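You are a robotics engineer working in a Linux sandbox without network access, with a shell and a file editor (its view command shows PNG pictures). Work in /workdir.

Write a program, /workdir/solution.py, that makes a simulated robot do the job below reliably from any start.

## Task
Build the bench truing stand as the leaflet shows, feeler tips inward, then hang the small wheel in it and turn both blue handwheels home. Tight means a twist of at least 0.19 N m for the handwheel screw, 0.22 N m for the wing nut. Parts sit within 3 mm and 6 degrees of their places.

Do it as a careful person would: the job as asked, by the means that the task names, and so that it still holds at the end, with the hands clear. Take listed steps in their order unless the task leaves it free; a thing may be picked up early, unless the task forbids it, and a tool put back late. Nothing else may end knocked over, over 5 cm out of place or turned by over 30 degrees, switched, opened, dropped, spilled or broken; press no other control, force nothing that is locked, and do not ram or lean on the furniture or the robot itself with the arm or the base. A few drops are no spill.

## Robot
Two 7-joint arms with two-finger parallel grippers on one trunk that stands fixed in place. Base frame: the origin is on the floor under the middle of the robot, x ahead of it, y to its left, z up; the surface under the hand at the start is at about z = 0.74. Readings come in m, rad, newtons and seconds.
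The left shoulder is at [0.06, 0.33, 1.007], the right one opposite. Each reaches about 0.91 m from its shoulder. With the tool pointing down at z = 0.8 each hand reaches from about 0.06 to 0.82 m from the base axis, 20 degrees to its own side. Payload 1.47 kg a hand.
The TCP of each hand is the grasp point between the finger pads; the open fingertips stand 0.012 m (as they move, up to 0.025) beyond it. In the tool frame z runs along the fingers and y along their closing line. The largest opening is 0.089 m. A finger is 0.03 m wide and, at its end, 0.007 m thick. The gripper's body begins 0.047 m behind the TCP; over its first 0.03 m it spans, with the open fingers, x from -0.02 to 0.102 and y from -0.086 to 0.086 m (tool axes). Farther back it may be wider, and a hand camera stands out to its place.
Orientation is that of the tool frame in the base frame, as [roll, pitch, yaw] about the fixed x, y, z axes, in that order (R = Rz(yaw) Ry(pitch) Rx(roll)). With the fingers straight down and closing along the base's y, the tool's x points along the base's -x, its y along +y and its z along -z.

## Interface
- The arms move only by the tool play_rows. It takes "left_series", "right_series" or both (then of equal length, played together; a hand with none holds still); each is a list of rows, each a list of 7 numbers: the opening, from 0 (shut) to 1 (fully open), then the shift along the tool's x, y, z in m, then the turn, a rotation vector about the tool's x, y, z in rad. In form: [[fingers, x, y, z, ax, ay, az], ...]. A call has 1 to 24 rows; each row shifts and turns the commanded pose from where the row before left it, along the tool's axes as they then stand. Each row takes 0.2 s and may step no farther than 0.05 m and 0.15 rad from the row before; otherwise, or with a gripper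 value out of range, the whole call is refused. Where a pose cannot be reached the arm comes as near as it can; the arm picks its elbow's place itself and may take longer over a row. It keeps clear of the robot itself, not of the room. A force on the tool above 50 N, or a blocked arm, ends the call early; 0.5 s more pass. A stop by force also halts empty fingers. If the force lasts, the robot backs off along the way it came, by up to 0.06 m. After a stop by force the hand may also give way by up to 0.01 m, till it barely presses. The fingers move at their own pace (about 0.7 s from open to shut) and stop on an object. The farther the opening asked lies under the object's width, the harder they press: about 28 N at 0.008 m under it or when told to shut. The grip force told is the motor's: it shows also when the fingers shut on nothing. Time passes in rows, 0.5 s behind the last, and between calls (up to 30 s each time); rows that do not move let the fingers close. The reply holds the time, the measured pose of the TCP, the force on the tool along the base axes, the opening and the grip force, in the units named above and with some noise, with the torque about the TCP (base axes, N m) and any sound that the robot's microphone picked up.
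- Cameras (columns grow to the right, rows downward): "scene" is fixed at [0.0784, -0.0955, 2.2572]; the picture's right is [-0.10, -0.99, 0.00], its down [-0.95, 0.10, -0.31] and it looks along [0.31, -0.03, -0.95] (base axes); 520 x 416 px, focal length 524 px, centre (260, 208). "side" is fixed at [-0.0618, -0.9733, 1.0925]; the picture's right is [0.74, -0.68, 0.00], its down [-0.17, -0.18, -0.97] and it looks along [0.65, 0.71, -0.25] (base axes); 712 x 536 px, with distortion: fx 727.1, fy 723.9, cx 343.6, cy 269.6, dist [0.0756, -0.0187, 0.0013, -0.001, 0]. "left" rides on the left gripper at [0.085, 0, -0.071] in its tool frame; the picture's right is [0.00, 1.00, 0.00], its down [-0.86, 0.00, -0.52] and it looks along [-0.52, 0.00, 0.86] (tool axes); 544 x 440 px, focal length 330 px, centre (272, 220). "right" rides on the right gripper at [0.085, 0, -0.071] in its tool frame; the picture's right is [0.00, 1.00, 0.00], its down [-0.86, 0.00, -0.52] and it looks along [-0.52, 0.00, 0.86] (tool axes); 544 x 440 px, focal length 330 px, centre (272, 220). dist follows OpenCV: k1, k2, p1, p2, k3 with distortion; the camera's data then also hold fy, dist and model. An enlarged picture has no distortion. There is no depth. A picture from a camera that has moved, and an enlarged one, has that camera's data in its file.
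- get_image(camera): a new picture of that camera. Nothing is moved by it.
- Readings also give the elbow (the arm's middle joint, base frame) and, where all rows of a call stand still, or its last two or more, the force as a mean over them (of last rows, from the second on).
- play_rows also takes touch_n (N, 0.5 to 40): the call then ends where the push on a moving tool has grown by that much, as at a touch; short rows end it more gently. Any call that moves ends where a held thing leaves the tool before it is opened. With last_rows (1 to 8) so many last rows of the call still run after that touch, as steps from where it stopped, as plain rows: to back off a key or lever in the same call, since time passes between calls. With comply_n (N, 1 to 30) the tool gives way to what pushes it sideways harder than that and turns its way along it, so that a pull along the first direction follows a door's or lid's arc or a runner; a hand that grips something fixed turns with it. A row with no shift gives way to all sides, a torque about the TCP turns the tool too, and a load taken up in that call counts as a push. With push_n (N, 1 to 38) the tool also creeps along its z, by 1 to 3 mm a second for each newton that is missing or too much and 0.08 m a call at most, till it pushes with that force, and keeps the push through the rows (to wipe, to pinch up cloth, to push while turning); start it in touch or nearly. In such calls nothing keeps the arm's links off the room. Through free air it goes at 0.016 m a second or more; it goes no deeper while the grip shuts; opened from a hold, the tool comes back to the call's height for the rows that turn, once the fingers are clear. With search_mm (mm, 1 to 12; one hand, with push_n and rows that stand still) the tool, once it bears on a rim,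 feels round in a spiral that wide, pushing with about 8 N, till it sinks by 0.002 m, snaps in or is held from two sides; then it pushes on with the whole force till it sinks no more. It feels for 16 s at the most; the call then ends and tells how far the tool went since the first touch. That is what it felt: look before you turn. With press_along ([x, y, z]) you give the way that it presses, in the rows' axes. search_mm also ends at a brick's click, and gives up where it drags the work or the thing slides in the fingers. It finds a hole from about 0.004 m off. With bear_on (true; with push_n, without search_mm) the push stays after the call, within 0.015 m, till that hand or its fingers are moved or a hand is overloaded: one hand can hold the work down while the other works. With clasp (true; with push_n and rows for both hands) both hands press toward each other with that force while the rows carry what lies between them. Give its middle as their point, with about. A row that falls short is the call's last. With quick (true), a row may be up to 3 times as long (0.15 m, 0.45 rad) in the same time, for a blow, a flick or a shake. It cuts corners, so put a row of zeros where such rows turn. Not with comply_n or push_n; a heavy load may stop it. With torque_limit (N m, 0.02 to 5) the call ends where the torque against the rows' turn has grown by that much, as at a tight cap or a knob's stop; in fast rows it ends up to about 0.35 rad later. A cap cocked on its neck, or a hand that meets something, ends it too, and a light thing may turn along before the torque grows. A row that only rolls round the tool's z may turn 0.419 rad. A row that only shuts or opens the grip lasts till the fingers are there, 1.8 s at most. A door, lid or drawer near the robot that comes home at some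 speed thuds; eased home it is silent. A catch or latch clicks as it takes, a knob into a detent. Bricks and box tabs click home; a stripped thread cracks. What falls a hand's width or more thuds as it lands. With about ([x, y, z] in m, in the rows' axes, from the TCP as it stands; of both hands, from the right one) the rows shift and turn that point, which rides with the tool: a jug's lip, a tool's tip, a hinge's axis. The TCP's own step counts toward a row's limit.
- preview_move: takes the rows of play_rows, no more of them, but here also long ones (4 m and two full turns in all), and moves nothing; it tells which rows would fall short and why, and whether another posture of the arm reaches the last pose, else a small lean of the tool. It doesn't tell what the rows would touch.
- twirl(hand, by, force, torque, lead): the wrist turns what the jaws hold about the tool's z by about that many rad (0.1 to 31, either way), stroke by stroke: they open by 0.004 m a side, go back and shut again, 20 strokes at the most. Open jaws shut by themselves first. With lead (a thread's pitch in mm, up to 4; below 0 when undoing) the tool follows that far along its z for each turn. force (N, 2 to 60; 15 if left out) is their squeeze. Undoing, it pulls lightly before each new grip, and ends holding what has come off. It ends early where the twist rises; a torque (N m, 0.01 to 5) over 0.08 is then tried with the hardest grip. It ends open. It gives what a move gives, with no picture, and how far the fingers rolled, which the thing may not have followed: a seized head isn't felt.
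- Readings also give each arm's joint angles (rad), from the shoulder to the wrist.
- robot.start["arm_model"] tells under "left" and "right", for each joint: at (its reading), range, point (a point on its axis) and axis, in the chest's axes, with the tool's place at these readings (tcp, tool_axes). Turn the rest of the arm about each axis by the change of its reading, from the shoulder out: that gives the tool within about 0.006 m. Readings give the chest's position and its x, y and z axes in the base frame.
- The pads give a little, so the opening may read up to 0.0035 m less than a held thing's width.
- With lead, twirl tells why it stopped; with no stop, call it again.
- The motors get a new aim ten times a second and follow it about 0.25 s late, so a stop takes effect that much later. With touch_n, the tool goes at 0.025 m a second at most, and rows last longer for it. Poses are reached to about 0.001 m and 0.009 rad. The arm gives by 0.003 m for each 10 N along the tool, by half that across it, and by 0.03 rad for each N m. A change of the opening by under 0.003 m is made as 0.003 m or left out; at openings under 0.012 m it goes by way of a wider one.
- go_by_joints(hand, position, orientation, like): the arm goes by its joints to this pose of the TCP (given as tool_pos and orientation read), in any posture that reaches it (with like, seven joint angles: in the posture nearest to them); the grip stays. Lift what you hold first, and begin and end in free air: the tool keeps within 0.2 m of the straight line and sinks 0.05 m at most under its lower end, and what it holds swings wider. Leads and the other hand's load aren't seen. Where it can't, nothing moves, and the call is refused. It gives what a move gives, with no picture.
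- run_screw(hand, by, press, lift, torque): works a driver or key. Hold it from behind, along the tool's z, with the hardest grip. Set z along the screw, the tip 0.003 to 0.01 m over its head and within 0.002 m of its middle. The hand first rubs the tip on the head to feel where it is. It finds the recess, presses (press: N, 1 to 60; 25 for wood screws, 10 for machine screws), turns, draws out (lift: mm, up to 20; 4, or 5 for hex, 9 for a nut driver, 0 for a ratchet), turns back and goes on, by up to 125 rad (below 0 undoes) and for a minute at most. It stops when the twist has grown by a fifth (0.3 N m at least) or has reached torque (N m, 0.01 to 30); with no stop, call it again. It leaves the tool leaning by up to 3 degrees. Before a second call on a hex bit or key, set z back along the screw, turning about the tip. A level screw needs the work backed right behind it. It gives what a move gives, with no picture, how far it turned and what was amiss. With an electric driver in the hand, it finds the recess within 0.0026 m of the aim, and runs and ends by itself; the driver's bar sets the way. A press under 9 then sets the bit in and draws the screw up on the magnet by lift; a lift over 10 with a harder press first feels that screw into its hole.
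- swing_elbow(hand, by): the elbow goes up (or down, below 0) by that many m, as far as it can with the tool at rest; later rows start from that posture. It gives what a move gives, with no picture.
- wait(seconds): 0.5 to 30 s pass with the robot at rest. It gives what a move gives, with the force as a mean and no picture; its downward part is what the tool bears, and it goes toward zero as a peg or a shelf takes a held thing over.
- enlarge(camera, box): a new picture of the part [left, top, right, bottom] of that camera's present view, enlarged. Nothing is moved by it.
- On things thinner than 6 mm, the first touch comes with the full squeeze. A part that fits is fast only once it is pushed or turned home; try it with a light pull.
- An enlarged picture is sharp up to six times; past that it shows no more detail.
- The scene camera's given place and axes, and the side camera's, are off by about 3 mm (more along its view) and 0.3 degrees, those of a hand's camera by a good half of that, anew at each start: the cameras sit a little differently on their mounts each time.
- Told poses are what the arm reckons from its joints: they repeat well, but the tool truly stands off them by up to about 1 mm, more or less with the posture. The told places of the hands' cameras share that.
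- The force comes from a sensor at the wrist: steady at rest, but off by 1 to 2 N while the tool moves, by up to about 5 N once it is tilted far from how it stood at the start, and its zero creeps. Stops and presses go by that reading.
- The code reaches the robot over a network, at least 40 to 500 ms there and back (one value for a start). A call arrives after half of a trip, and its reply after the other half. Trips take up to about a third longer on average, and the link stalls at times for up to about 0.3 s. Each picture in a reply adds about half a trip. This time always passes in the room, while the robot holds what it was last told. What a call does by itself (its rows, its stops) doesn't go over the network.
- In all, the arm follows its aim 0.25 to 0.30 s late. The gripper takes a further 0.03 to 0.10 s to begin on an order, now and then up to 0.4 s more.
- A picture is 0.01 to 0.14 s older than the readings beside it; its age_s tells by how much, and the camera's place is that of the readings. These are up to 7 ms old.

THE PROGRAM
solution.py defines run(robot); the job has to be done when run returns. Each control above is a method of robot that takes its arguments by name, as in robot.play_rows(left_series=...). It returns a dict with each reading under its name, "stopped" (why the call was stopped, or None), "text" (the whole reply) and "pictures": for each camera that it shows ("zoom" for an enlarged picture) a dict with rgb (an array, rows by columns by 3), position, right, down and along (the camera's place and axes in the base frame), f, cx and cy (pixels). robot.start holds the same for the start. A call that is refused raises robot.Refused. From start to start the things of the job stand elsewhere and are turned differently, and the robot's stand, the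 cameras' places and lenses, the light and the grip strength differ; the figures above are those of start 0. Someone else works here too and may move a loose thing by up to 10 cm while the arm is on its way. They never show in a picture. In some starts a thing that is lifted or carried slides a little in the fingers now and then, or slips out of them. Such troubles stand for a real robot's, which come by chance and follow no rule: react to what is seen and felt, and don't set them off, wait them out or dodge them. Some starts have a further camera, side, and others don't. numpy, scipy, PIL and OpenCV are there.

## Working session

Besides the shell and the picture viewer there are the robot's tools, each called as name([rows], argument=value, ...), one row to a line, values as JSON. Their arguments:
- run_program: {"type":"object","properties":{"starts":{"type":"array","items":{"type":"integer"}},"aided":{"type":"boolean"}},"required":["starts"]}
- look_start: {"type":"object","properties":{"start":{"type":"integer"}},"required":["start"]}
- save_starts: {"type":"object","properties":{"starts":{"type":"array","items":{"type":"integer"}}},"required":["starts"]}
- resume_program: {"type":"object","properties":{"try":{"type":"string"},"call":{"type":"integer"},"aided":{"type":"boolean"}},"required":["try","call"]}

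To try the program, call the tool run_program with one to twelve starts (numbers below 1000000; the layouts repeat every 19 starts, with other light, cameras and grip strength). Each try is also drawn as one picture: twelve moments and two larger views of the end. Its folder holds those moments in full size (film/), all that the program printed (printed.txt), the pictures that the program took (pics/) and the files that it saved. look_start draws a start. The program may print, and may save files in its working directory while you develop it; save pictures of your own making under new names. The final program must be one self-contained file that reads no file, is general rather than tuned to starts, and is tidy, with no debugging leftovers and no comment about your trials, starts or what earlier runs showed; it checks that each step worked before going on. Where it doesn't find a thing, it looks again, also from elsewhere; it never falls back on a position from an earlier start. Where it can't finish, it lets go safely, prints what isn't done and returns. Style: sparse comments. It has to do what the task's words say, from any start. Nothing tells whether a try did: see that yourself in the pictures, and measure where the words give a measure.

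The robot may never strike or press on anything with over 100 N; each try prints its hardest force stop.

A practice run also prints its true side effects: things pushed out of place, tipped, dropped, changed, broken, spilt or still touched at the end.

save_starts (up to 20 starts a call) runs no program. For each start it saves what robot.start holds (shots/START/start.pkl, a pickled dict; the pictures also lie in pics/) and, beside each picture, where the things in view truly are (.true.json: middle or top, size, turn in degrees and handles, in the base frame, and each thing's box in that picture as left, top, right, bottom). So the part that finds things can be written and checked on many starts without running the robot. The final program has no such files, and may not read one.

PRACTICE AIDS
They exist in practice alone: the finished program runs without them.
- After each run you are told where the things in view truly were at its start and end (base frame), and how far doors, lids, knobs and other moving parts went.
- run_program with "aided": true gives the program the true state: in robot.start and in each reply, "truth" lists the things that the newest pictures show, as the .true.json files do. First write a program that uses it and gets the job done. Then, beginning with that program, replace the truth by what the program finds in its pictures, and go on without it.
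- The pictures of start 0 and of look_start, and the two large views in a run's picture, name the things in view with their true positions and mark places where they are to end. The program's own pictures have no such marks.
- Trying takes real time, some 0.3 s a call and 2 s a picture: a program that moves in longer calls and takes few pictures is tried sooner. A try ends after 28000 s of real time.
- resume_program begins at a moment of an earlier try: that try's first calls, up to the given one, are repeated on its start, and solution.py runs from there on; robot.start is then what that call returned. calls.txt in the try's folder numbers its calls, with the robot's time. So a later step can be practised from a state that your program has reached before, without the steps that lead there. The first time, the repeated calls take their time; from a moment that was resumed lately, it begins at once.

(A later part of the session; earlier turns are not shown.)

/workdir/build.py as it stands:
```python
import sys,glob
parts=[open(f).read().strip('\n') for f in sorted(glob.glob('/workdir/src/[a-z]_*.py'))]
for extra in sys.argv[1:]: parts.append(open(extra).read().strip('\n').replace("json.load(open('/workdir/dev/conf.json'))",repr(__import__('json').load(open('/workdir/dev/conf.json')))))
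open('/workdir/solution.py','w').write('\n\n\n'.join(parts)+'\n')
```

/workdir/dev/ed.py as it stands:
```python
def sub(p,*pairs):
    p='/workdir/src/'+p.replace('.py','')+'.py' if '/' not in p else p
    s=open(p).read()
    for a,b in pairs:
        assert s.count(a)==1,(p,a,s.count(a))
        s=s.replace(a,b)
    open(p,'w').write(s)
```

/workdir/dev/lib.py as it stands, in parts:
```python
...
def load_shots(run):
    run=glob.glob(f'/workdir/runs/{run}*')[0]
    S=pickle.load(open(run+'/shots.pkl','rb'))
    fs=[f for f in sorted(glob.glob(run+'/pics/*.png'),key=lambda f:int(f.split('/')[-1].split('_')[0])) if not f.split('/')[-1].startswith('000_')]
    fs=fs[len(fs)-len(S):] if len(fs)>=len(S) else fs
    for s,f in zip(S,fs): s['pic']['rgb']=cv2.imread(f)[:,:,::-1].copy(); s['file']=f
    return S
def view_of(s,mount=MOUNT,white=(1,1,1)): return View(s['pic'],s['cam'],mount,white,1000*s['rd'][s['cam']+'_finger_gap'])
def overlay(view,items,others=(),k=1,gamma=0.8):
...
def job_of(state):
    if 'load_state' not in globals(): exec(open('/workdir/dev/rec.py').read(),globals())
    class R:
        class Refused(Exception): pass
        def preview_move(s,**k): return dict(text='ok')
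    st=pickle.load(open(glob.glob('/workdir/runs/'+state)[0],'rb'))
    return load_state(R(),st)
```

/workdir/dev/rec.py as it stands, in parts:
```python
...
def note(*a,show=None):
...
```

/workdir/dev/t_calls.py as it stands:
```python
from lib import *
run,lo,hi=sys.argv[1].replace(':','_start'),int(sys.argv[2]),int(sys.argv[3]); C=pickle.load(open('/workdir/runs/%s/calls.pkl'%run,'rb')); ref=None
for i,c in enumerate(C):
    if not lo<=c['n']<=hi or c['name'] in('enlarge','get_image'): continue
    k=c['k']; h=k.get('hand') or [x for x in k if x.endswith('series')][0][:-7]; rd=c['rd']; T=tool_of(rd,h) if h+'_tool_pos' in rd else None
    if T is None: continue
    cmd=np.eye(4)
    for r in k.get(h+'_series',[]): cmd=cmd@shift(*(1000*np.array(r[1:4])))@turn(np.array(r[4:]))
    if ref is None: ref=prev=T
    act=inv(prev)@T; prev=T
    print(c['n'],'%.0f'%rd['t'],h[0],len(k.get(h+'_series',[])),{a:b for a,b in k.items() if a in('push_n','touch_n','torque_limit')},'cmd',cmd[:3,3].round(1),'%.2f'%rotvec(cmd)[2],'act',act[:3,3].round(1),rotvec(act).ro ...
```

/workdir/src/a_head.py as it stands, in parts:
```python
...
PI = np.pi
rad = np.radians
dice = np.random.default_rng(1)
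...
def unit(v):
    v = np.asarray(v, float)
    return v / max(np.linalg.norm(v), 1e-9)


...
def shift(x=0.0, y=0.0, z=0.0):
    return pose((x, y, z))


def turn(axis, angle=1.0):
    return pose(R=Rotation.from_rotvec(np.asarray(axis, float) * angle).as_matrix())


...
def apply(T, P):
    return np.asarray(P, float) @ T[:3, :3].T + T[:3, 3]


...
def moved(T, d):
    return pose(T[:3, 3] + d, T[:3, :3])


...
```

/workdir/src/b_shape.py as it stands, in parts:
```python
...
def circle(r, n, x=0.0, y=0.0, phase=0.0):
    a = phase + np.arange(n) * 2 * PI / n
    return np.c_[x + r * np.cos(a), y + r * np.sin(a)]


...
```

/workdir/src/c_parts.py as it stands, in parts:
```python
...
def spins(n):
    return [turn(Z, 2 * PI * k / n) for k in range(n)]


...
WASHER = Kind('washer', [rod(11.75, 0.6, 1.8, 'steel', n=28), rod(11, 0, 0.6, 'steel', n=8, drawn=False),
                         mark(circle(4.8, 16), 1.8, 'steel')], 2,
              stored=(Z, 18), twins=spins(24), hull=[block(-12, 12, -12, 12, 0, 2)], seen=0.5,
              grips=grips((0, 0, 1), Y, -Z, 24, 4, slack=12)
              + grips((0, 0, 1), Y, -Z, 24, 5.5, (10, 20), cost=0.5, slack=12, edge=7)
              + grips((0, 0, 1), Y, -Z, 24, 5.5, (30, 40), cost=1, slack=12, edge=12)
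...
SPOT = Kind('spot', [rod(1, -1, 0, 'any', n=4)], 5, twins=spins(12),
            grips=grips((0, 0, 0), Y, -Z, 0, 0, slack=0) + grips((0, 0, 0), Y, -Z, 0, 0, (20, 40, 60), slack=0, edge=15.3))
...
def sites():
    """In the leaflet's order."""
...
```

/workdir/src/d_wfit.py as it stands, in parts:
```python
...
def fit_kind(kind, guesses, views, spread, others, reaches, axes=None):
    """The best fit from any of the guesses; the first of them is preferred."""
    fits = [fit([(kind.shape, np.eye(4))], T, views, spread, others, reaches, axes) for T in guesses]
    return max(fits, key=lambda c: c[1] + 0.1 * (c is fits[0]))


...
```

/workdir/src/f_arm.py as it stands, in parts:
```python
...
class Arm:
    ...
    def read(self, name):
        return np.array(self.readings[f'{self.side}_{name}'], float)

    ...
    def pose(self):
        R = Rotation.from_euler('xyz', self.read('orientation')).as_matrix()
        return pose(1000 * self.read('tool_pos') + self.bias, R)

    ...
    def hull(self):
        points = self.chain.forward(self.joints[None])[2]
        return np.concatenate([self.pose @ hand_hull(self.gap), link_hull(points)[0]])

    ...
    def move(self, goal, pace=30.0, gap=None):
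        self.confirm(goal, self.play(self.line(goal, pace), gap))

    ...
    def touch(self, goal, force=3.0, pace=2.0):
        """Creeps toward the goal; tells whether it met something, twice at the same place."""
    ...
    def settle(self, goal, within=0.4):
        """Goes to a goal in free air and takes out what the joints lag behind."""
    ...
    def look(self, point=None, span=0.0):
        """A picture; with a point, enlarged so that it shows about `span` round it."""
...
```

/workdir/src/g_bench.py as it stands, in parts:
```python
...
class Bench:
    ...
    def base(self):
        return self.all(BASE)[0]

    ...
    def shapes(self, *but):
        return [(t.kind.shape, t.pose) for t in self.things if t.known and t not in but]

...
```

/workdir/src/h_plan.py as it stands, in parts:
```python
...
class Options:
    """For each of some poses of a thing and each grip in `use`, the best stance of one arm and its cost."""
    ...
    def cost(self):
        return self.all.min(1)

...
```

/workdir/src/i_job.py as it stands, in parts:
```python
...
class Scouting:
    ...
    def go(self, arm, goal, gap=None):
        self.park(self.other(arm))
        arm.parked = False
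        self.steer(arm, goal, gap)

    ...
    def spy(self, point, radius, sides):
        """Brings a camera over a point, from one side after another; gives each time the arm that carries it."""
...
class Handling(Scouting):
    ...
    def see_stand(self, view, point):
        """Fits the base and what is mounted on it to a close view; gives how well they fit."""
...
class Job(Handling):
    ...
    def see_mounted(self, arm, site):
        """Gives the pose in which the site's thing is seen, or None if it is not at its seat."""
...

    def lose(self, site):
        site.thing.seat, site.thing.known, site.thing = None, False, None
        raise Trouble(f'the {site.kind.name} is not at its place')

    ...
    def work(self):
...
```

View /tmp/m.png

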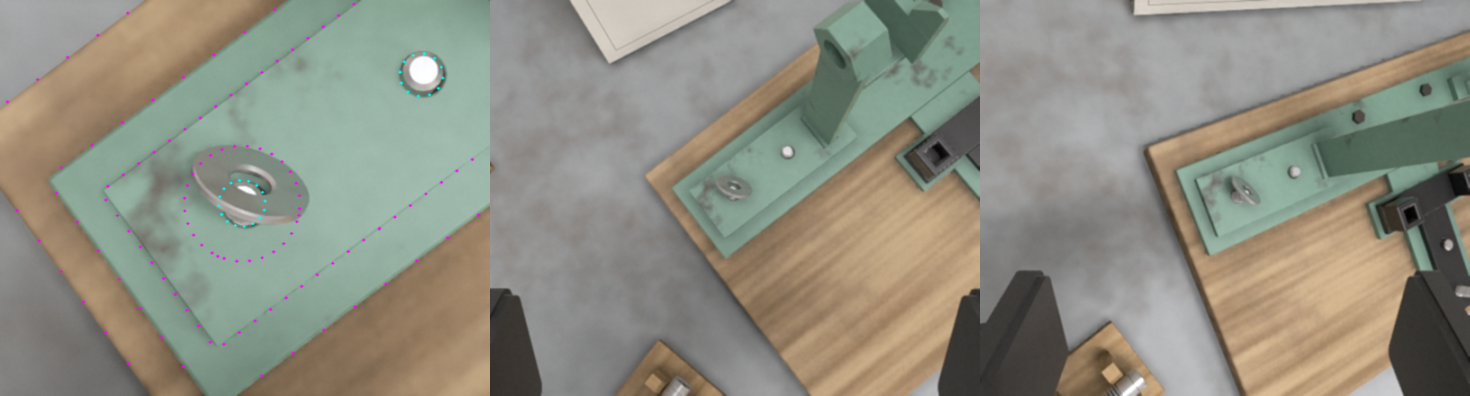

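```bash
cd /workdir/dev; cat > t_tmp.py <<'E'
from ed import sub
sub('i_job',('''    def see_tip(self, arm, thing):
''','''    def brush(self, point):
        """Sweeps the shut fingers just over a point, so that what leans there falls flat."""
        ways = np.c_[circle(40, 6, phase=dice.uniform(0, PI)), np.zeros(6)]
        way, options = min(((way, Options(arm, SPOT, [pose(point - way / 2)], self.bench.hull(), way))
                            for way in ways for arm in self.arms), key=lambda c: c[1].cost.min())
        if np.isfinite(options.cost.min()):
            arm, stance = options.arm, options.stance(0, options.cost.argmin())
            self.go(arm, stance.hover, 0)
            if not arm.touch(stance.tool, 6, 5):
                arm.settle(stance.tool)
                note('brush', way, arm.touch(moved(stance.tool, way), 6, 4))
            arm.move(moved(arm.aim, stance.back), 12)

    def see_tip(self, arm, thing):
'''),
('''        T = self.see_mounted(arm, site)
        if T is not None and kind is WASHER:  # from the side, one that leans on its stud looks like one that lies round it
            arm = next(self.spy(thing.middle - 20 * Z, 0, ((-20, 0), (-60, 0))), arm)
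            T = self.see_mounted(arm, site)
        if T is None:
            self.lose(site)
        if kind is WASHER:
            sight = unit(T[:3, 3] - (arm.pose @ arm.mount)[:3, 3])
            off = (T - thing.pose)[:3, 3] - sight * (T - thing.pose)[2, 3] / sight[2]
            thing.seat = moved(thing.seat, np.clip(off, -0.8, 0.8) @ bench.base.pose[:3, :3])
        site.done = True
''','''        if not (self.check_washer(arm, site) if kind is WASHER else self.see_mounted(arm, site) is not None):
            self.lose(site)
        site.done = True
'''),
('''    def tighten(self, site):
''','''    def check_washer(self, arm, site):
        """Tells whether it lies round its stud; from one side alone it might as well be leaning on it."""
        thing, T = site.thing, self.see_mounted(arm, site)
        if T is not None:
            arm = next(self.spy(thing.middle - 20 * Z, 0, ((-20, 0), (-60, 0))), arm)
            T = self.see_mounted(arm, site)
        if T is None:
            self.brush(thing.pose[:3, 3] + 16.5 * Z)
            return False
        off = np.clip((T - thing.pose)[:3, 3], -0.8, 0.8) * (1, 1, 0)
        thing.seat = moved(thing.seat, off @ self.bench.base.pose[:3, :3])
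        return True

    def tighten(self, site):
'''))
E
python3 t_tmp.py; cat > x13.py <<'E'
site=job.sites[3]; thing=site.thing; arm=job.arms[1]
site.done=False
if job.check_washer(arm,site): site.done=True
else:
    with suppress(Trouble): job.lose(site)
job.work()
E
grep -n "def recover" -A32 ../src/i_job.py; cd ..;  echo '{"state":"041_start108/state_4_150.pkl","call":150,"script":"x13.py","until":4,"cap":0}' > dev/conf.json; python3 build.py dev/rec.py
```

```text
655:    def recover(self):
656-        """Empties the hands after a step has gone wrong."""
657-        for arm in self.arms:
658-            if apart(arm.aim, arm.pose)[0] > 3:
659-                arm.move(arm.pose, 10)
660-            if arm.held and arm.held.seat is None:
661-                self.put_aside(arm)
662-            elif arm.held or arm.gap < 10:
663-                arm.held = None
664-                arm.set_gap(arm.gap + 11)
665-
666-    def work(self):
667-        if not self.bench.things:
668-            self.take_stock()
669-        for site in self.sites:
670-            if not site.done:
671-                checkpoint(self, site)
672-            for self.failures in itertools.count():
673-                if site.done:
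674-                    break
675-                try:
676-                    self.recover()
677-                    if self.bench.bumps:
678-                        self.review(ROUNDS[0])
679-                    (self.tighten if site.thing else self.mount)(site)
680-                    self.bench.bumps = []
681-                except (Trouble, ValueError) as trouble:
682-                    note('TROUBLE', trouble if isinstance(trouble, Trouble) else traceback.format_exc())
683-                    checkpoint(self, 'trouble')
684-                    if self.failures == 9:
685-                        raise Trouble(trouble)
686-
687-    def withdraw(self):
```

```bash
cd /workdir/dev; cat > t_tmp.py <<'E'
from ed import sub
sub('i_job',("(self.tighten if site.thing else self.mount)(site)","(self.mount if not site.thing else self.tighten if site.kind.thread else self.lose)(site)"))
E
python3 t_tmp.py; cd ..; python3 build.py dev/rec.py
```

```text
(no output)
```

resume_program(try="041_start108", call=150, aided=true)

```text
start 108: the program ran to its end; ended at 629 s after 167 calls; force stops 0; side effects: none; picture: runs/045_start108/film.png
truly, at the start (base frame, m): stand base middle [0.418, -0.009, 0.762], turned -79.0 degrees; stand upright middle [0.483, -0.256, 0.823], turned 0.0 degrees; stand upright middle [0.569, 0.237, 0.823], turned 1.0 degrees; stud washer middle [0.656, -0.359, 0.759], turned -82.0 degrees; stud washer middle [0.601, -0.368, 0.759], turned -82.0 degrees; stud washer middle [0.547, -0.376, 0.759], turned -82.0 degrees; gauge bar middle [0.346, -0.424, 0.751], turned 10.0 degrees; rim feeler middle [0.492, -0.44, 0.785], turned 8.0 degrees; rim feeler middle [0.484, -0.385, 0.785], turned 8.0 degrees; small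 spoked wheel middle [0.615, 0.358, 0.858], turned -169.0 degrees; wing nut middle [0.57, -0.511, 0.748], turned 98.0 degrees; wing nut middle [0.649, -0.278, 0.748], turned 77.0 degrees; wing nut middle [0.455, -0.508, 0.748], turned -5.0 degrees; handwheel screw middle [0.326, -0.286, 0.773], turned 178.0 degrees; handwheel screw middle [0.342, 0.263, 0.773], turned 32.0 degrees; wing nut board middle [0.576, -0.4, 0.754], turned -82.0 degrees
truly, at the end (base frame, m): stand base middle [0.418, -0.009, 0.762], turned -79.0 degrees; stand upright middle [0.497, -0.105, 0.849], turned -163.0 degrees; stand upright middle [0.456, 0.109, 0.849], turned 108.0 degrees; stud washer middle [0.656, -0.359, 0.759], turned -82.0 degrees; stud washer middle [0.601, -0.368, 0.759], turned -82.0 degrees; stud washer middle [0.449, 0.15, 0.773], turned 173.0 degrees; gauge bar middle [0.377, -0.016, 0.777], turned -79.0 degrees; rim feeler middle [0.492, -0.44, 0.785], turned 8.0 degrees; rim feeler middle [0.484, -0.385, 0.785], turned 8.0 degrees; small spoked wheel middle [0.615, 0.358, 0.858], turned -169.0 degrees; wing nut middle [0.57, -0.511, 0.748], turned 98.0 degrees; wing nut middle [0.649, -0.278, 0.748], turned 77.0 degrees; wing nut middle [0.455, -0.508, 0.748], turned -5.0 degrees; handwheel screw middle [0.326, -0.286, 0.773], turned 178.0 degrees; handwheel screw middle [0.342, 0.263, 0.773], turned 32.0 degrees; screw cradle middle [0.34, 0.27, 0.758], turned 114.0 degrees
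truly, parts that move: light switch rocker turns from -7 (shut) to 7 (open) degrees: 7 at the start, 7 to 7 on the way, 7 at the end
```

```bash
cd /workdir; ./lg 045:108 0 300 200 | head -40
```

```text
150 resumed 276.80 276.80; 
151 stand 0.34 (-0.2 -0.1 -0.3) 0.06; mounted 0.67 0.99 0.00 (0.8 -0.6 2.3) 2.61 ERR (-2.3 1.7 -7.1); 
159 stand 0.45 (-1.2 0.3 -0.9) 0.11; mounted 0.10 1.30 0.00 (1.2 0.6 -0.5) 0.06 ERR (-3.2 3 -10.5); 
170 brush (-39.9 2.7 0) False; 
171 === site 3; 
178 seek washer (448 149 772) (); 
180 seek washer (448 149 772) (); 
182 seek washer (448 149 772) (); back off 20 (-0.4 -0 0.9) 3.66; 
191 seek washer (448 149 772) (); 
211 review base 0.82 (); review tray 0.82 (); review washer 0.00 (); review wheel 0.55 (); review handwheel 0.56 [((341 263 773))]; review handwheel 0.58 (); 
225 review base 0.75 (); review tray 0.80 (); review washer 0.00 [((453 148 798))]; review wheel 0.64 (); review handwheel 0.60 [((341 262 773))]; review handwheel 0.60 [((325 -287 773))]; plan washer right 4 True; 
232 relocate washer 0.28 (-1.4 0.5 2.5) 15.81 ERR (-2.1 1.9 19.1); searched 0.28 (-1.4 0.5 2.5) ERR (-2.1 1.9 19.1); 
236 seek washer (453 148 798) (); 
243 seek washer (453 148 798) (); 
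245 seek washer (453 148 798) (); 
247 seek washer (453 148 798) (); back off 20 (-0.4 -0 0.9) 1.41; 
268 review base 0.82 (); review tray 0.83 (); review washer 0.00 (); review wheel 0.55 (); review handwheel 0.64 (); review handwheel 0.60 (); 
282 review base 0.76 (); review tray 0.78 (); review washer 0.00 [((453 147 779))]; review wheel 0.63 (); review handwheel 0.62 (); review handwheel 0.56 [((326 -286 772))]; plan washer left 11 True; 
286 relocate washer 0.71 (-0.8 0.2 1.4) 13.16 ERR (-1.2 0.7 -1.2); plan washer left 11 True; 
288 relocate washer 0.71 (-1.6 0.4 -2) 6.73 ERR (-2.8 1.1 -3.1); plan washer left 11 True; 
290 relocate washer 0.72 (0.2 0 0.3) 5.69 ERR (-2.5 1.1 -2.9); 
```

```bash
cd /workdir; ./lg 045:108 290 400 200; ./mm 4 0.7 045_start108/ov_0178* 045_start108/ov_0180* 045_start108/ov_0232_r* 045_start108/ov_0286*; cd dev; python3 t_calls.py 045:108 163 171 | cut -c1-200
```

```text
290 relocate washer 0.72 (0.2 0 0.3) 5.69 ERR (-2.5 1.1 -2.9); 
301 gripped washer 23.60 (0.6 -0.1 -1.5) (0.2 -0.9 0.8); 
305 held 0.81 0.77 (-0 -0.1 -0.1) (0 -0.1 0); stand 0.39 (-0.6 -0.1 -1) 0.79; aim (-0.7 -0.2 -0.2) ERR (-0.6 0.3 -4) B (1 -0.3 0); 
307 held 0.83 0.76 (0.1 -0.1 -0.1) (0 -0.1 0); stand 0.41 (0.2 0.2 -0.8) -0.47; aim (0.1 0.2 0.1) ERR (-0.5 0.7 -4.5) B (-0.1 0.1 0.2); 
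310 in -0.82 (0.3 0.2 -0.8) (1 1 0.2); 
313 stand 0.49 (0.3 0.2 -1) -0.28; mounted 0.76 0.47 0.00 (-0.5 -0 -1.1) 0.14 ERR (-1.4 0.1 -2.2); 
317 stand 0.51 (-0.2 -0.2 -0.9) -0.06; mounted 0.70 0.54 0.00 (-0.4 0.2 -1.2) 0.18 ERR (-1.6 0 -2.1); === site 4; 
['ov_0178_seek.png', 'ov_0180_seek.png', 'ov_0232_relocate.png', 'ov_0286_relocate.png']
163 303 r 0 {} cmd [0. 0. 0.] 0.00 act [0. 0. 0.] [0. 0. 0.] at [0. 0. 0.] F [ 0.  0. -0.] g0.0 [ 0.16 -0.    0.06  1.65 -0.17  1.49  0.9 ] 
164 306 r 0 {} cmd [0. 0. 0.] 0.00 act [-324.4 -287.3    3.1] [ 0.14  0.22 -0.12] at [-74.6 419.8 -77.2] F [ 0.  0. -0.] g0.0 [ 1.02  0.53 -0.01  1.18 -0.35  1.43  1.58] 
165 307 r 0 {} cmd [0. 0. 0.] 0.00 act [-58.1  -0.4 159.3] [0.   0.01 0.  ] at [ -74.8  419.7 -246.8] F [0. 0. 0.] g0.0 [ 1.01  0.62 -0.02  1.52 -0.4   1.02  1.73] 
166 311 r 10 {'touch_n': 6} cmd [ 0.  0. 48.] 0.00 act [-1.2 -0.7 47.1] [-0.   -0.01 -0.  ] at [ -61.2  412.7 -291.4] F [ 0.  0. -0.] g0.0 [ 0.99  0.69 -0.03  1.54 -0.41  0.93  1.74] 
167 312 r 1 {} cmd [0.3 0.4 0.6] 0.00 act [1.2 1.  0.5] [0. 0. 0.] at [ -60.6  411.2 -291.5] F [ 0.  0. -0.] g0.0 [ 0.98  0.69 -0.03  1.54 -0.41  0.93  1.73] 
168 313 r 1 {} cmd [-0.9 -0.6  0.1] 0.00 act [-1.4 -0.7  0.7] [0.   0.01 0.  ] at [ -61.2  412.4 -292.6] F [ 0. -0.  0.] g0.0 [ 0.99  0.69 -0.04  1.54 -0.42  0.92  1.74] 
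169 314 r 1 {} cmd [ 0.5  0.1 -0.6] -0.00 act [ 0.2  0.  -1.2] [-0.   -0.01 -0.  ] at [ -61.4  412.5 -291.4] F [0. 0. 0.] g0.0 [ 0.99  0.69 -0.03  1.54 -0.41  0.93  1.74] 
170 317 r 11 {'touch_n': 6} cmd [-33.7  17.6 -12.3] 0.00 act [-34.2  17.3 -12.1] [0. 0. 0.] at [-101.5  415.7 -291.6] F [ 0.  0. -0.] g0.0 [ 1.04  0.63 -0.03  1.64 -0.42  0.92  1.81] 
171 318 r 4 {} cmd [  0.   0. -48.] 0.00 act [ -0.3   1.1 -46.9] [0. 0. 0.] at [-116.1  422.9 -247.6] F [ 1.  0. -0.] g0.0 [ 1.06  0.56 -0.01  1.61 -0.4   1.01  1.8 ] 
```

View /tmp/m.png

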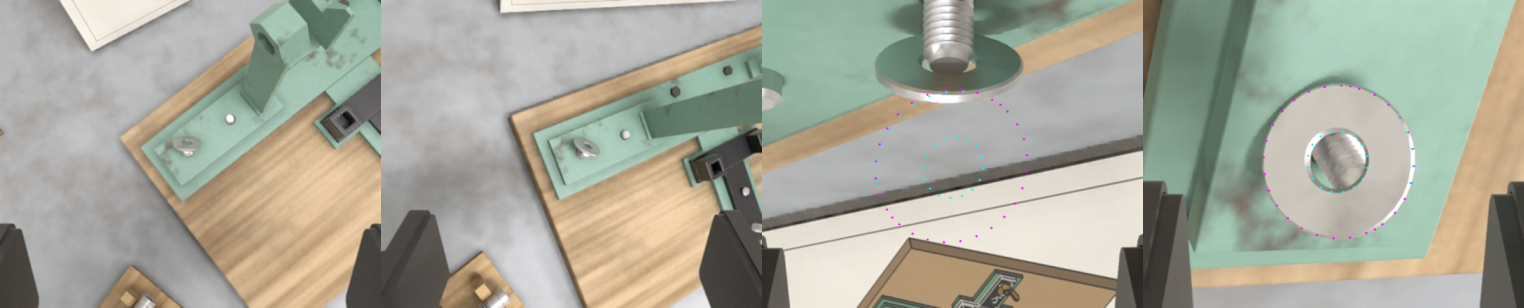

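```bash
cd /workdir/dev; python3 - <<'E'
import re
p='/workdir/src/i_job.py'; s=open(p).read()
a=s.index('    def brush(self'); b=s.index('    def see_tip(self')
s=s[:a]+s[b:]
a=s.index('    def check_washer(self'); b=s.index('    def tighten(self')
s=s[:a]+'''    def check_washer(self, arm, site):
        """Makes sure that it lies round its stud; from one side alone it might as well be leaning on it."""
        thing, bench = site.thing, self.bench
        low = self.see_mounted(arm, site) is not None
        arm = next(self.spy(thing.middle - 20 * Z, 0, ((-20, 0), (-60, 0))), arm)
        T = self.see_mounted(arm, site)
        if T is None or not low:
            leaning = thing.pose @ spins(12) @ shift(4, 0, 10) @ turn(Y, rad(55))
            T, support = fit_kind(WASHER, leaning if T is None else [T], [arm.look(thing.middle, site.span)],
                                  (3, 3, 1, 0.2, 0.2, 0.1), bench.shapes(thing), (3, 2, 1.3, 0.9, 0.6))
            note('leaning', support, (T - thing.pose)[:3, 3], T[:3, 2])
            self.lose(site, T if support > WASHER.seen else None)
        off = np.clip((T - thing.pose)[:3, 3], -0.8, 0.8) * (1, 1, 0)
        thing.seat = moved(thing.seat, off @ bench.base.pose[:3, :3])

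'''+s[b:]
s=s.replace('''        if not (self.check_washer(arm, site) if kind is WASHER else self.see_mounted(arm, site) is not None):
            self.lose(site)
''','''        if kind is WASHER:
            self.check_washer(arm, site)
        elif self.see_mounted(arm, site) is None:
            self.lose(site)
''')
s=s.replace('''    def lose(self, site):
        site.thing.seat, site.thing.known, site.thing = None, False, None
''','''    def lose(self, site, T=None):
        """Counts the site's thing as loose again, at the pose T if it has been seen there."""
        thing, site.thing = site.thing, None
        thing.seat, thing.known, thing.pose = None, T is not None, thing.pose if T is None else T
''')
open(p,'w').write(s)
E
cat > t_tmp.py <<'E'
from lib import *
job=job_of('041_start108/state_4_*'); site=job.sites[3]; th=site.thing
for run,n in ('044_start108',157),('045_start108',159):
    s={s['n']:s for s in load_shots(run)}[n]; arm=job.arms[s['cam']=='right']; v=view_of(s,arm.mount,arm.white)
    job.see_stand(v,th.middle)
    T,sup=fit_kind(WASHER,th.pose@spins(12)@shift(4,0,10)@turn(Y,rad(55)),[v],(3,3,1,.2,.2,.1),job.bench.shapes(th),(3,2,1.3,.9,.6))
    print(sup,apply(T,WASHER.shape.middle),T[:3,2])
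    cv2.imwrite('/tmp/m.png',overlay(v,[(WASHER.shape,T)]))
E
python3 t_tmp.py
```

```text
[0 0s] stand 0.37 [-1.47  0.27 -1.09] 0.02
0.38207876976157035 [450.36 146.26 781.39] [ 0.5  -0.69  0.53]
[0 0s] stand 0.37 [ 0.11 -0.09 -0.97] 0.05
0.44553878296280996 [450.84 146.75 781.73] [ 0.54 -0.64  0.55]
```

```bash
cd /workdir; sed -i 's/self.lose(site, T if support > WASHER.seen else None)/self.lose(site, T if support > 0.3 else None)/' src/i_job.py; cat > dev/x13.py <<'E'
site=job.sites[3]; thing=site.thing; arm=job.arms[1]
site.done=False
with suppress(Trouble):
    job.check_washer(arm,site); site.done=True
job.work()
E
python3 build.py dev/rec.py; python3 -m pyflakes --version; python3 -m flake8 --version; python3 --version
```

```text
Python 3.13.15
python3.13: No module named pyflakes
python3.13: No module named flake8
```

resume_program(try="041_start108", call=150, aided=true)

```text
start 108: the program ran to its end; ended at 354 s after 45 calls; force stops 0; side effects: none; picture: runs/046_start108/film.png
truly, at the start (base frame, m): stand base middle [0.418, -0.009, 0.762], turned -79.0 degrees; stand upright middle [0.483, -0.256, 0.823], turned 0.0 degrees; stand upright middle [0.569, 0.237, 0.823], turned 1.0 degrees; stud washer middle [0.656, -0.359, 0.759], turned -82.0 degrees; stud washer middle [0.601, -0.368, 0.759], turned -82.0 degrees; stud washer middle [0.547, -0.376, 0.759], turned -82.0 degrees; gauge bar middle [0.346, -0.424, 0.751], turned 10.0 degrees; rim feeler middle [0.492, -0.44, 0.785], turned 8.0 degrees; rim feeler middle [0.484, -0.385, 0.785], turned 8.0 degrees; small spoked wheel middle [0.615, 0.358, 0.858], turned -169.0 degrees; wing nut middle [0.57, -0.511, 0.748], turned 98.0 degrees; wing nut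 middle [0.649, -0.278, 0.748], turned 77.0 degrees; wing nut middle [0.455, -0.508, 0.748], turned -5.0 degrees; handwheel screw middle [0.326, -0.286, 0.773], turned 178.0 degrees; handwheel screw middle [0.342, 0.263, 0.773], turned 32.0 degrees; wing nut board middle [0.576, -0.4, 0.754], turned -82.0 degrees
truly, at the end (base frame, m): stand base middle [0.418, -0.009, 0.762], turned -79.0 degrees; stand upright middle [0.497, -0.105, 0.849], turned -163.0 degrees; stand upright middle [0.456, 0.109, 0.849], turned 109.0 degrees; stud washer middle [0.656, -0.359, 0.759], turned -82.0 degrees; stud washer middle [0.449, 0.15, 0.774], turned 41.0 degrees; stud washer middle [0.459, 0.134, 0.773], turned 162.0 degrees; gauge bar middle [0.377, -0.016, 0.777], turned -79.0 degrees; rim feeler middle [0.493, -0.44, 0.785], turned 8.0 degrees; rim feeler middle [0.484, -0.385, 0.785], turned 9.0 degrees; small spoked wheel middle [0.615, 0.358, 0.858], turned -169.0 degrees; wing nut middle [0.57, -0.511, 0.748], turned 98.0 degrees; wing nut middle [0.649, -0.278, 0.748], turned 77.0 degrees; wing nut middle [0.455, -0.508, 0.748], turned -5.0 degrees; handwheel screw middle [0.326, -0.286, 0.773], turned 178.0 degrees; handwheel screw middle [0.342, 0.263, 0.773], turned 32.0 degrees; screw cradle middle [0.34, 0.27, 0.758], turned 114.0 degrees
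```

```bash
cd /workdir; ./lg 046:108 0 300 200 | head -40
```

```text
150 resumed 276.80 276.80; 
151 stand 0.34 (-0.2 -0.1 -0.3) 0.06; mounted 0.67 0.98 0.00 (0.8 -0.6 2.3) 2.62 ERR (-2.4 1.7 -7.1); 
159 stand 0.44 (-1.2 0.4 -1) -0.13; mounted 0.10 1.12 0.00 (1 0.5 -0.2) 0.07 ERR (-3.4 3 -10.4); 
160 leaning 0.41 (2.4 -2.6 10) (0.5 -0.7 0.5); === site 3; plan washer right 3 True; 
165 relocate washer 0.73 (-0 0.1 0) 0.03 ERR (0.7 0.4 -0.1); 
171 gripped washer 23.20 (1.1 0.4 -0.7) (0.4 0.3 -0.4); 
177 held 0.71 0.65 (-0 -0.2 -0.1) (0 -0.2 -0); stand 0.45 (1.5 -0.9 -0.2) -0.03; aim (1.6 -1.1 0.8) ERR (0.5 -0.5 0.2) B (0.2 -0.5 0.8); 
179 held 0.76 0.68 (-0.2 -0.1 0) (-0.1 0.1 0); stand 0.34 (0.1 0.4 0.6) -0.14; aim (0.3 0.5 0.8) ERR (0.2 -0.3 -0.5) B (-0.1 -0 1.6); 
185 in 0.64 (-0.2 0.2 0.6) (0.3 -0.3 0.5); 
188 stand 0.38 (-0.2 -0.4 -0) 0.02; mounted 0.73 0.45 0.00 (-0.1 0.3 0.9) 3.27 ERR (0.5 -0.7 -0.2); 
195 stand 0.43 (-1.5 0.9 -1) 0.21; mounted 0.55 0.51 0.00 (0.1 0.5 -0.9) 0.10 ERR (-0.7 0.4 -3); === site 4; 
```

```bash
cd /workdir; grep -n "note(\|checkpoint(" src/*.py | cut -c1-110; sed -n 110,152p src/b_shape.py; cat src/e_chain.py; tail -22 dev/rec.py
```

```text
src/f_arm.py:287:                note('back off', far, way, free(self.aim))
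src/g_bench.py:225:        note('pegs', np.array([c[0] for c in fits]))
src/i_job.py:80:            note('stock', missing, bench.back, [(t.kind.name[:3], *t.middle.round().astype(int
src/i_job.py:112:        note('relocate', kind.name, support, (kind.nearest(T, thing.pose) - thing.pose)[:3, 3
src/i_job.py:119:            note('searched', support, (T - thing.pose)[:3, 3], show=(view, [(kind.shape, T)])
src/i_job.py:136:            note('review', kind.name, support, [apply(T, kind.shape.middle).round() for T in 
src/i_job.py:147:            note('seek', kind.name, point.round(), [(apply(T, kind.shape.middle).round(), T[2
src/i_job.py:186:            note('blocked early', (arm.pose - tool)[:3, 3])
src/i_job.py:193:            note('blocked', (arm.pose - tool)[:3, 3])
src/i_job.py:200:        note('gripped', kind.name, arm.gap, (arm.pose - tool)[:3, 3], arm.force)
src/i_job.py:231:                note('tow', way)
src/i_job.py:249:            note('drag', behind, met, way, (arm.pose - tool)[:3, 3])
src/i_job.py:265:        note('tip', side, red / green, show=(view, [(FEELER.shape, thing.pose)]))
src/i_job.py:295:        note('held', fits[0][0], max(c[0] for c in fits[1:]), change[:3, 3], np.degrees(rotve
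src/i_job.py:313:        note('stand', support, apply(T @ inv(B), point) - point, np.degrees(rotvec(T @ inv(B)
src/i_job.py:350:        note('set down', met, free, (arm.pose - tool)[:3, 3], arm.force, show=(view, [(kind.s
src/i_job.py:419:            note('plan', thing.kind.name, take.arm.side, thing.kind.grips.index(take.grip), p
src/i_job.py:439:            note('aim', (tool - before)[:3, 3], show=(view, bench.shapes()))
src/i_job.py:460:            note('in', left(), (arm.pose - tool)[:3, 3], arm.force)
src/i_job.py:464:                note('probed', left(), (arm.pose - tool)[:3, 3], arm.force)
src/i_job.py:467:                note('felt', left(), (arm.pose - tool)[:3, 3], arm.force)
src/i_job.py:471:                note('wiggled', left(), (arm.pose - tool)[:3, 3], arm.force)
src/i_job.py:486:            note('started', (arm.pose - tool)[:3, 3], arm.force, arm.twist)
src/i_job.py:532:            note('stroke', roll, left, (inv(start) @ arm.pose)[:3, 3], arm.force @ start[:3, 
src/i_job.py:557:        note('mounted', support, aside, shown, (T - thing.pose)[:3, 3], np.degrees(angle(T[:3
src/i_job.py:576:            note('leaning', support, (T - thing.pose)[:3, 3], T[:3, 2])
src/i_job.py:589:        note('spin', arm.side, spin.least, spin.stroke)
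src/i_job.py:606:        note('gripped', arm.gap, sunk, roll, (inv(tool) @ arm.pose)[:3, 3], arm.force @ top[:
src/i_job.py:634:            note('stuck', arm.force)
src/i_job.py:664:                checkpoint(self, site)
src/i_job.py:675:                    note('TROUBLE', trouble if isinstance(trouble, Trouble) else traceback.fo
src/i_job.py:676:                    checkpoint(self, 'trouble')
        self.corners = np.vstack([p.corners for p in self.solids])
        self.middle = (self.corners.min(0) + self.corners.max(0)) / 2
        self.radius = np.linalg.norm(self.corners - self.middle, axis=1).max()
        self.colour = pieces[0].colour
        main = np.vstack([p.corners for p in self.solids if p.colour == self.colour])
        self.core = (main.min(0) + main.max(0)) / 2
        edges = np.vstack([p.edges for p in pieces])
        colours = np.concatenate([[p.colour] * len(p.edges) for p in pieces])
        length = np.linalg.norm(edges[:, 3:6] - edges[:, :3], axis=1)
        count = np.maximum(1, np.round(length / step)).astype(int)
        self.index = np.repeat(np.arange(len(edges)), count)
        self.share = np.concatenate([(np.arange(k) + 0.5) / k for k in count])
        e = edges[self.index]
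        P, n1, n2 = e[:, :3] + self.share[:, None] * (e[:, 3:6] - e[:, :3]), e[:, 6:9], e[:, 9:12]
        sharp = np.sum(n1 * n2, 1) < 0.5
        beyond = self.depth(P + 0.4 * (n1 + n2)) < 0
        seam = (self.depth(P + 0.4 * n1 - 0.15 * n2) < 0) | (self.depth(P + 0.4 * n2 - 0.15 * n1) < 0)
        keep = ~(sharp & seam & ~beyond) & (self.depth(P) > -0.3)
        self.index, self.share, e = self.index[keep], self.share[keep], e[keep]
        self.points, self.n1, self.n2, self.smooth = P[keep], n1[keep], n2[keep], e[:, 12] > 0
        self.rim = np.sum(self.n1 * self.n2, 1) > 0.9999
        self.tangents = (e[:, 3:6] - e[:, :3]) / length[self.index, None]
        self.weights = np.minimum(1.0, (length / count)[self.index] / step)
        self.colours = colours[self.index]

    def depth(self, P):
        """About the distance of each point from the surface; below 0 inside."""
        d = P @ self.planes[:, :3].T - self.planes[:, 3]
        return np.maximum.reduceat(d, self.starts, axis=1).min(1)

    def hides(self, eye, P):
        ray = P - eye
        t = np.clip(ray @ (self.middle - eye) / np.sum(ray * ray, 1), 0, 1)
        near = np.linalg.norm(eye + t[:, None] * ray - self.middle, axis=1) < self.radius
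        hidden = np.zeros(len(P), bool)
        if near.any():
            rate = (ray[near] @ self.planes[:, :3].T).astype(np.float32)
            t = (self.planes[:, 3] - self.planes[:, :3] @ eye).astype(np.float32) / np.where(rate == 0, 1e-9, rate)
            enter = np.maximum.reduceat(np.where(rate < 0, t, 0), self.starts, axis=1)
            leave = np.minimum.reduceat(np.where(rate >= 0, t, 1), self.starts, axis=1)
            hidden[near] = (enter < leave).any(1)
        return hidden

# ---------------------------------------------------------------- kinematics

class Chain:
    """One arm's kinematics, for many poses at once."""

    def __init__(self, model, chest):
        self.at, self.limits = np.array(model['at']), np.array(model['range'])
        self.axes = np.array(model['axis']) @ chest[:3, :3].T
        self.points = apply(chest, 1000 * np.array(model['point']))
        self.tool = chest @ pose(1000 * np.array(model['tcp']), np.array(model['tool_axes']).T)
        self.shoulder = self.points[1]
        self.points[6] += self.axes[6] * np.dot(self.points[5] - self.points[6], self.axes[6])
        K = np.cross(np.eye(3), self.axes[:, None])
        self.skew = K, K @ K

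    def forward(self, Q):
        T, axes, points = np.tile(np.eye(4), (len(Q), 1, 1)), [], []
        R, p = T[:, :3, :3], T[:, :3, 3]
        for j, a in enumerate((Q - self.at).T[..., None, None]):
            axes.append(R @ self.axes[j])
            points.append(R @ self.points[j] + p)
            R = R @ (np.eye(3) + np.sin(a) * self.skew[0][j] + (1 - np.cos(a)) * self.skew[1][j])
            p = points[-1] - R @ self.points[j]
        T[:, :3, :3], T[:, :3, 3] = R, p
        return T @ self.tool, np.stack(axes, 1), np.stack(points, 1)

    def solve(self, tools):
        """Joints with the elbow up, the strain of that posture (infinite out of reach), and the joints' places."""
        p, z = tools[:, :3, 3], tools[:, :3, 2]
        out = p - 247 * z - self.shoulder
        spread = np.hypot(out[:, 0], out[:, 1])
        far = np.clip(np.hypot(spread - 70, out[:, 2]), 150, 640)
        Q, todo = np.zeros((len(p), 7)), np.arange(len(p))
        Q[:, 0] = np.arctan2(out[:, 1], out[:, 0]) * self.axes[0, 2]
        Q[:, 1] = np.arctan2(spread - 70, out[:, 2]) - np.arccos((far ** 2 - 34400) / (596 * far)) - 0.18
        Q[:, 3] = 3.54 - np.arccos((212000 - far ** 2) / 209200)
        Q[:, 5] = PI - Q[:, 1] - Q[:, 3]
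        stiffness = np.diag([1, 1, 8, 1, 1, 1]) * 0.002
        for _ in range(20):
            T, axes, points = self.forward(Q[todo])
            error = np.c_[(p[todo] - T[:, :3, 3]) / 300, z[todo] - T[:, :3, 2]]
            J = np.concatenate([np.cross(axes, T[:, None, :3, 3] - points) / 300,
                                np.cross(axes, T[:, None, :3, 2])], 2)[:, :6]
            step = np.linalg.solve(J @ J.transpose(0, 2, 1) + stiffness, J @ error[..., None])[..., 0]
            Q[todo, :6] += step / np.maximum(1, np.abs(step).max(1, keepdims=True) / 0.4)
            Q[:, 3] = np.maximum(Q[:, 3], 0.5)
            todo = todo[np.abs(error).max(1) > 0.001]
            if not len(todo):
                break
        T, axes, points = self.forward(Q)
        x0, x1 = T[:, :3, 0], tools[:, :3, 0]
        Q[:, 6] = np.arctan2(np.sum(np.cross(x0, x1) * axes[:, 6], 1), np.sum(x0 * x1, 1))
        spare = np.minimum(Q - self.limits[:, 0], self.limits[:, 1] - Q)
        spare[:, 3] = np.minimum(spare[:, 3], Q[:, 3] - 0.5)
        spare = spare[:, :6].min(1)
        strain = (ramp(spare, 0.5, 0.1) + 2 * ramp(np.abs(Q[:, 0]), 1.3, 2) + 2 * ramp(np.abs(Q[:, 2]), 0.1, 0.5)
                  + 2 * ramp(np.abs(Q[:, 4]), 1.5, 2.3) + 1.5 * ramp(Q[:, 5], 0.45, 0))
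        strain[spare < 0.1] = strain[todo] = np.inf
        return Q, strain, points


def glide(A, B, shares):
    """Poses on the straight way from A to B."""
    s = np.asarray(shares, float)[:, None]
    T = np.tile(np.eye(4), (len(s), 1, 1))
    T[:, :3, :3] = Rotation.from_rotvec(s * rotvec(B[:3, :3] @ A[:3, :3].T)).as_matrix() @ A[:3, :3]
    T[:, :3, 3] = A[:3, 3] + s * (B[:3, 3] - A[:3, 3])
    return T


def cheapest_way(cost):
    """The nodes on the cheapest way from node 0 to node 1; none if there is no way."""
    before = dijkstra(np.where(np.isfinite(cost), cost, 0), indices=0, return_predecessors=True)[1]
    way = [1]
    while way[0] > 0:
        way.insert(0, before[way[0]])
    return way if way[0] == 0 else []
    return job
class Enough(BaseException): pass
def checkpoint(job,site):
    k=job.sites.index(site) if isinstance(site,Site) else site
    if REC is None: return
    note('=== site',k); pickle.dump(dump_state(job),open('state_%s_%d.pkl'%(k,REC.n),'wb'))
    if k==DEV.get('until'): raise Enough()
    if k=='trouble' and (job.failures>=DEV.get('cap',5) or REC.n>1300): print('CAPPED'); raise Enough()
def run(robot):
    global REC,JOB
    REC=Rec(robot)
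    if DEV.get('state'):
        st=pickle.load(open(glob.glob('/workdir/runs/'+DEV['state'])[0],'rb')); REC.n=DEV.get('call',st['n']); st['rd'].update({k:v for k,v in robot.start.items() if k!='pictures'}); REC.rd.update(st['rd']); job=load_state(REC,st); note('resumed',st['rd']['t'],robot.start.get('t'))
    else: job=Job(REC)
    JOB=job
    for k in DEV.get('skip',[]): job.sites[k].skip=True
    try:
        exec(open('/workdir/dev/'+DEV['script']).read(),globals()|dict(job=job)) if DEV.get('script') else job.work()
        if not DEV.get('script'): job.withdraw()
    except Enough: pass
    except Exception:
        note(traceback.format_exc()); print('FAILED',traceback.format_exc().split('\n')[-2]); job.withdraw()
```

```bash
cd /workdir && cat build.py && wc -l src/* && ls dev
```

```text
import sys,glob
parts=[open(f).read().strip('\n') for f in sorted(glob.glob('/workdir/src/[a-z]_*.py'))]
for extra in sys.argv[1:]: parts.append(open(extra).read().strip('\n').replace("json.load(open('/workdir/dev/conf.json'))",repr(__import__('json').load(open('/workdir/dev/conf.json')))))
open('/workdir/solution.py','w').write('\n\n\n'.join(parts)+'\n')
   130 src/a_head.py
   152 src/b_shape.py
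    32 src/c_hand.py
   221 src/c_parts.py
   167 src/d_vision.py
   219 src/d_wfit.py
    77 src/e_chain.py
   326 src/f_arm.py
   234 src/g_bench.py
   179 src/h_plan.py
   703 src/i_job.py
  2440 total
both.sh
calib.py
conf.json
ed.py
lib.py
models0.py
par.sh
rec.py
rect.py
src_bak_028
src_bak_037
src_bak_038
src_bak_039
src_bak_041
stock
stock2
t_35.py
t_adj.py
t_calls.py
t_chain.py
t_cmd.py
t_crop.py
t_dbg.py
t_dbg2.py
t_dbg3.py
t_drops.py
t_false.py
t_fe.py
t_held.py
t_held2.py
t_held3.py
t_hit.py
t_hops.py
t_leaf.py
t_map.py
t_maps.py
t_mc.py
t_mnt.py
t_moved.py
t_nut.py
t_picks.py
t_plan.py
t_plan2.py
t_r1.py
t_r2.py
t_seek.py
t_seek2.py
t_stand.py
t_stock.py
t_stock2.py
t_str.py
t_swing.py
t_tilt.py
t_tip.py
t_tmp.py
t_trav.py
t_way.py
t_way2.py
x1.py
x10.py
x11.py
x12.py
x13.py
x14.py
x2.py
x3.py
x4.py
x5.py
x6.py
x7.py
x8.py
x9.py
```

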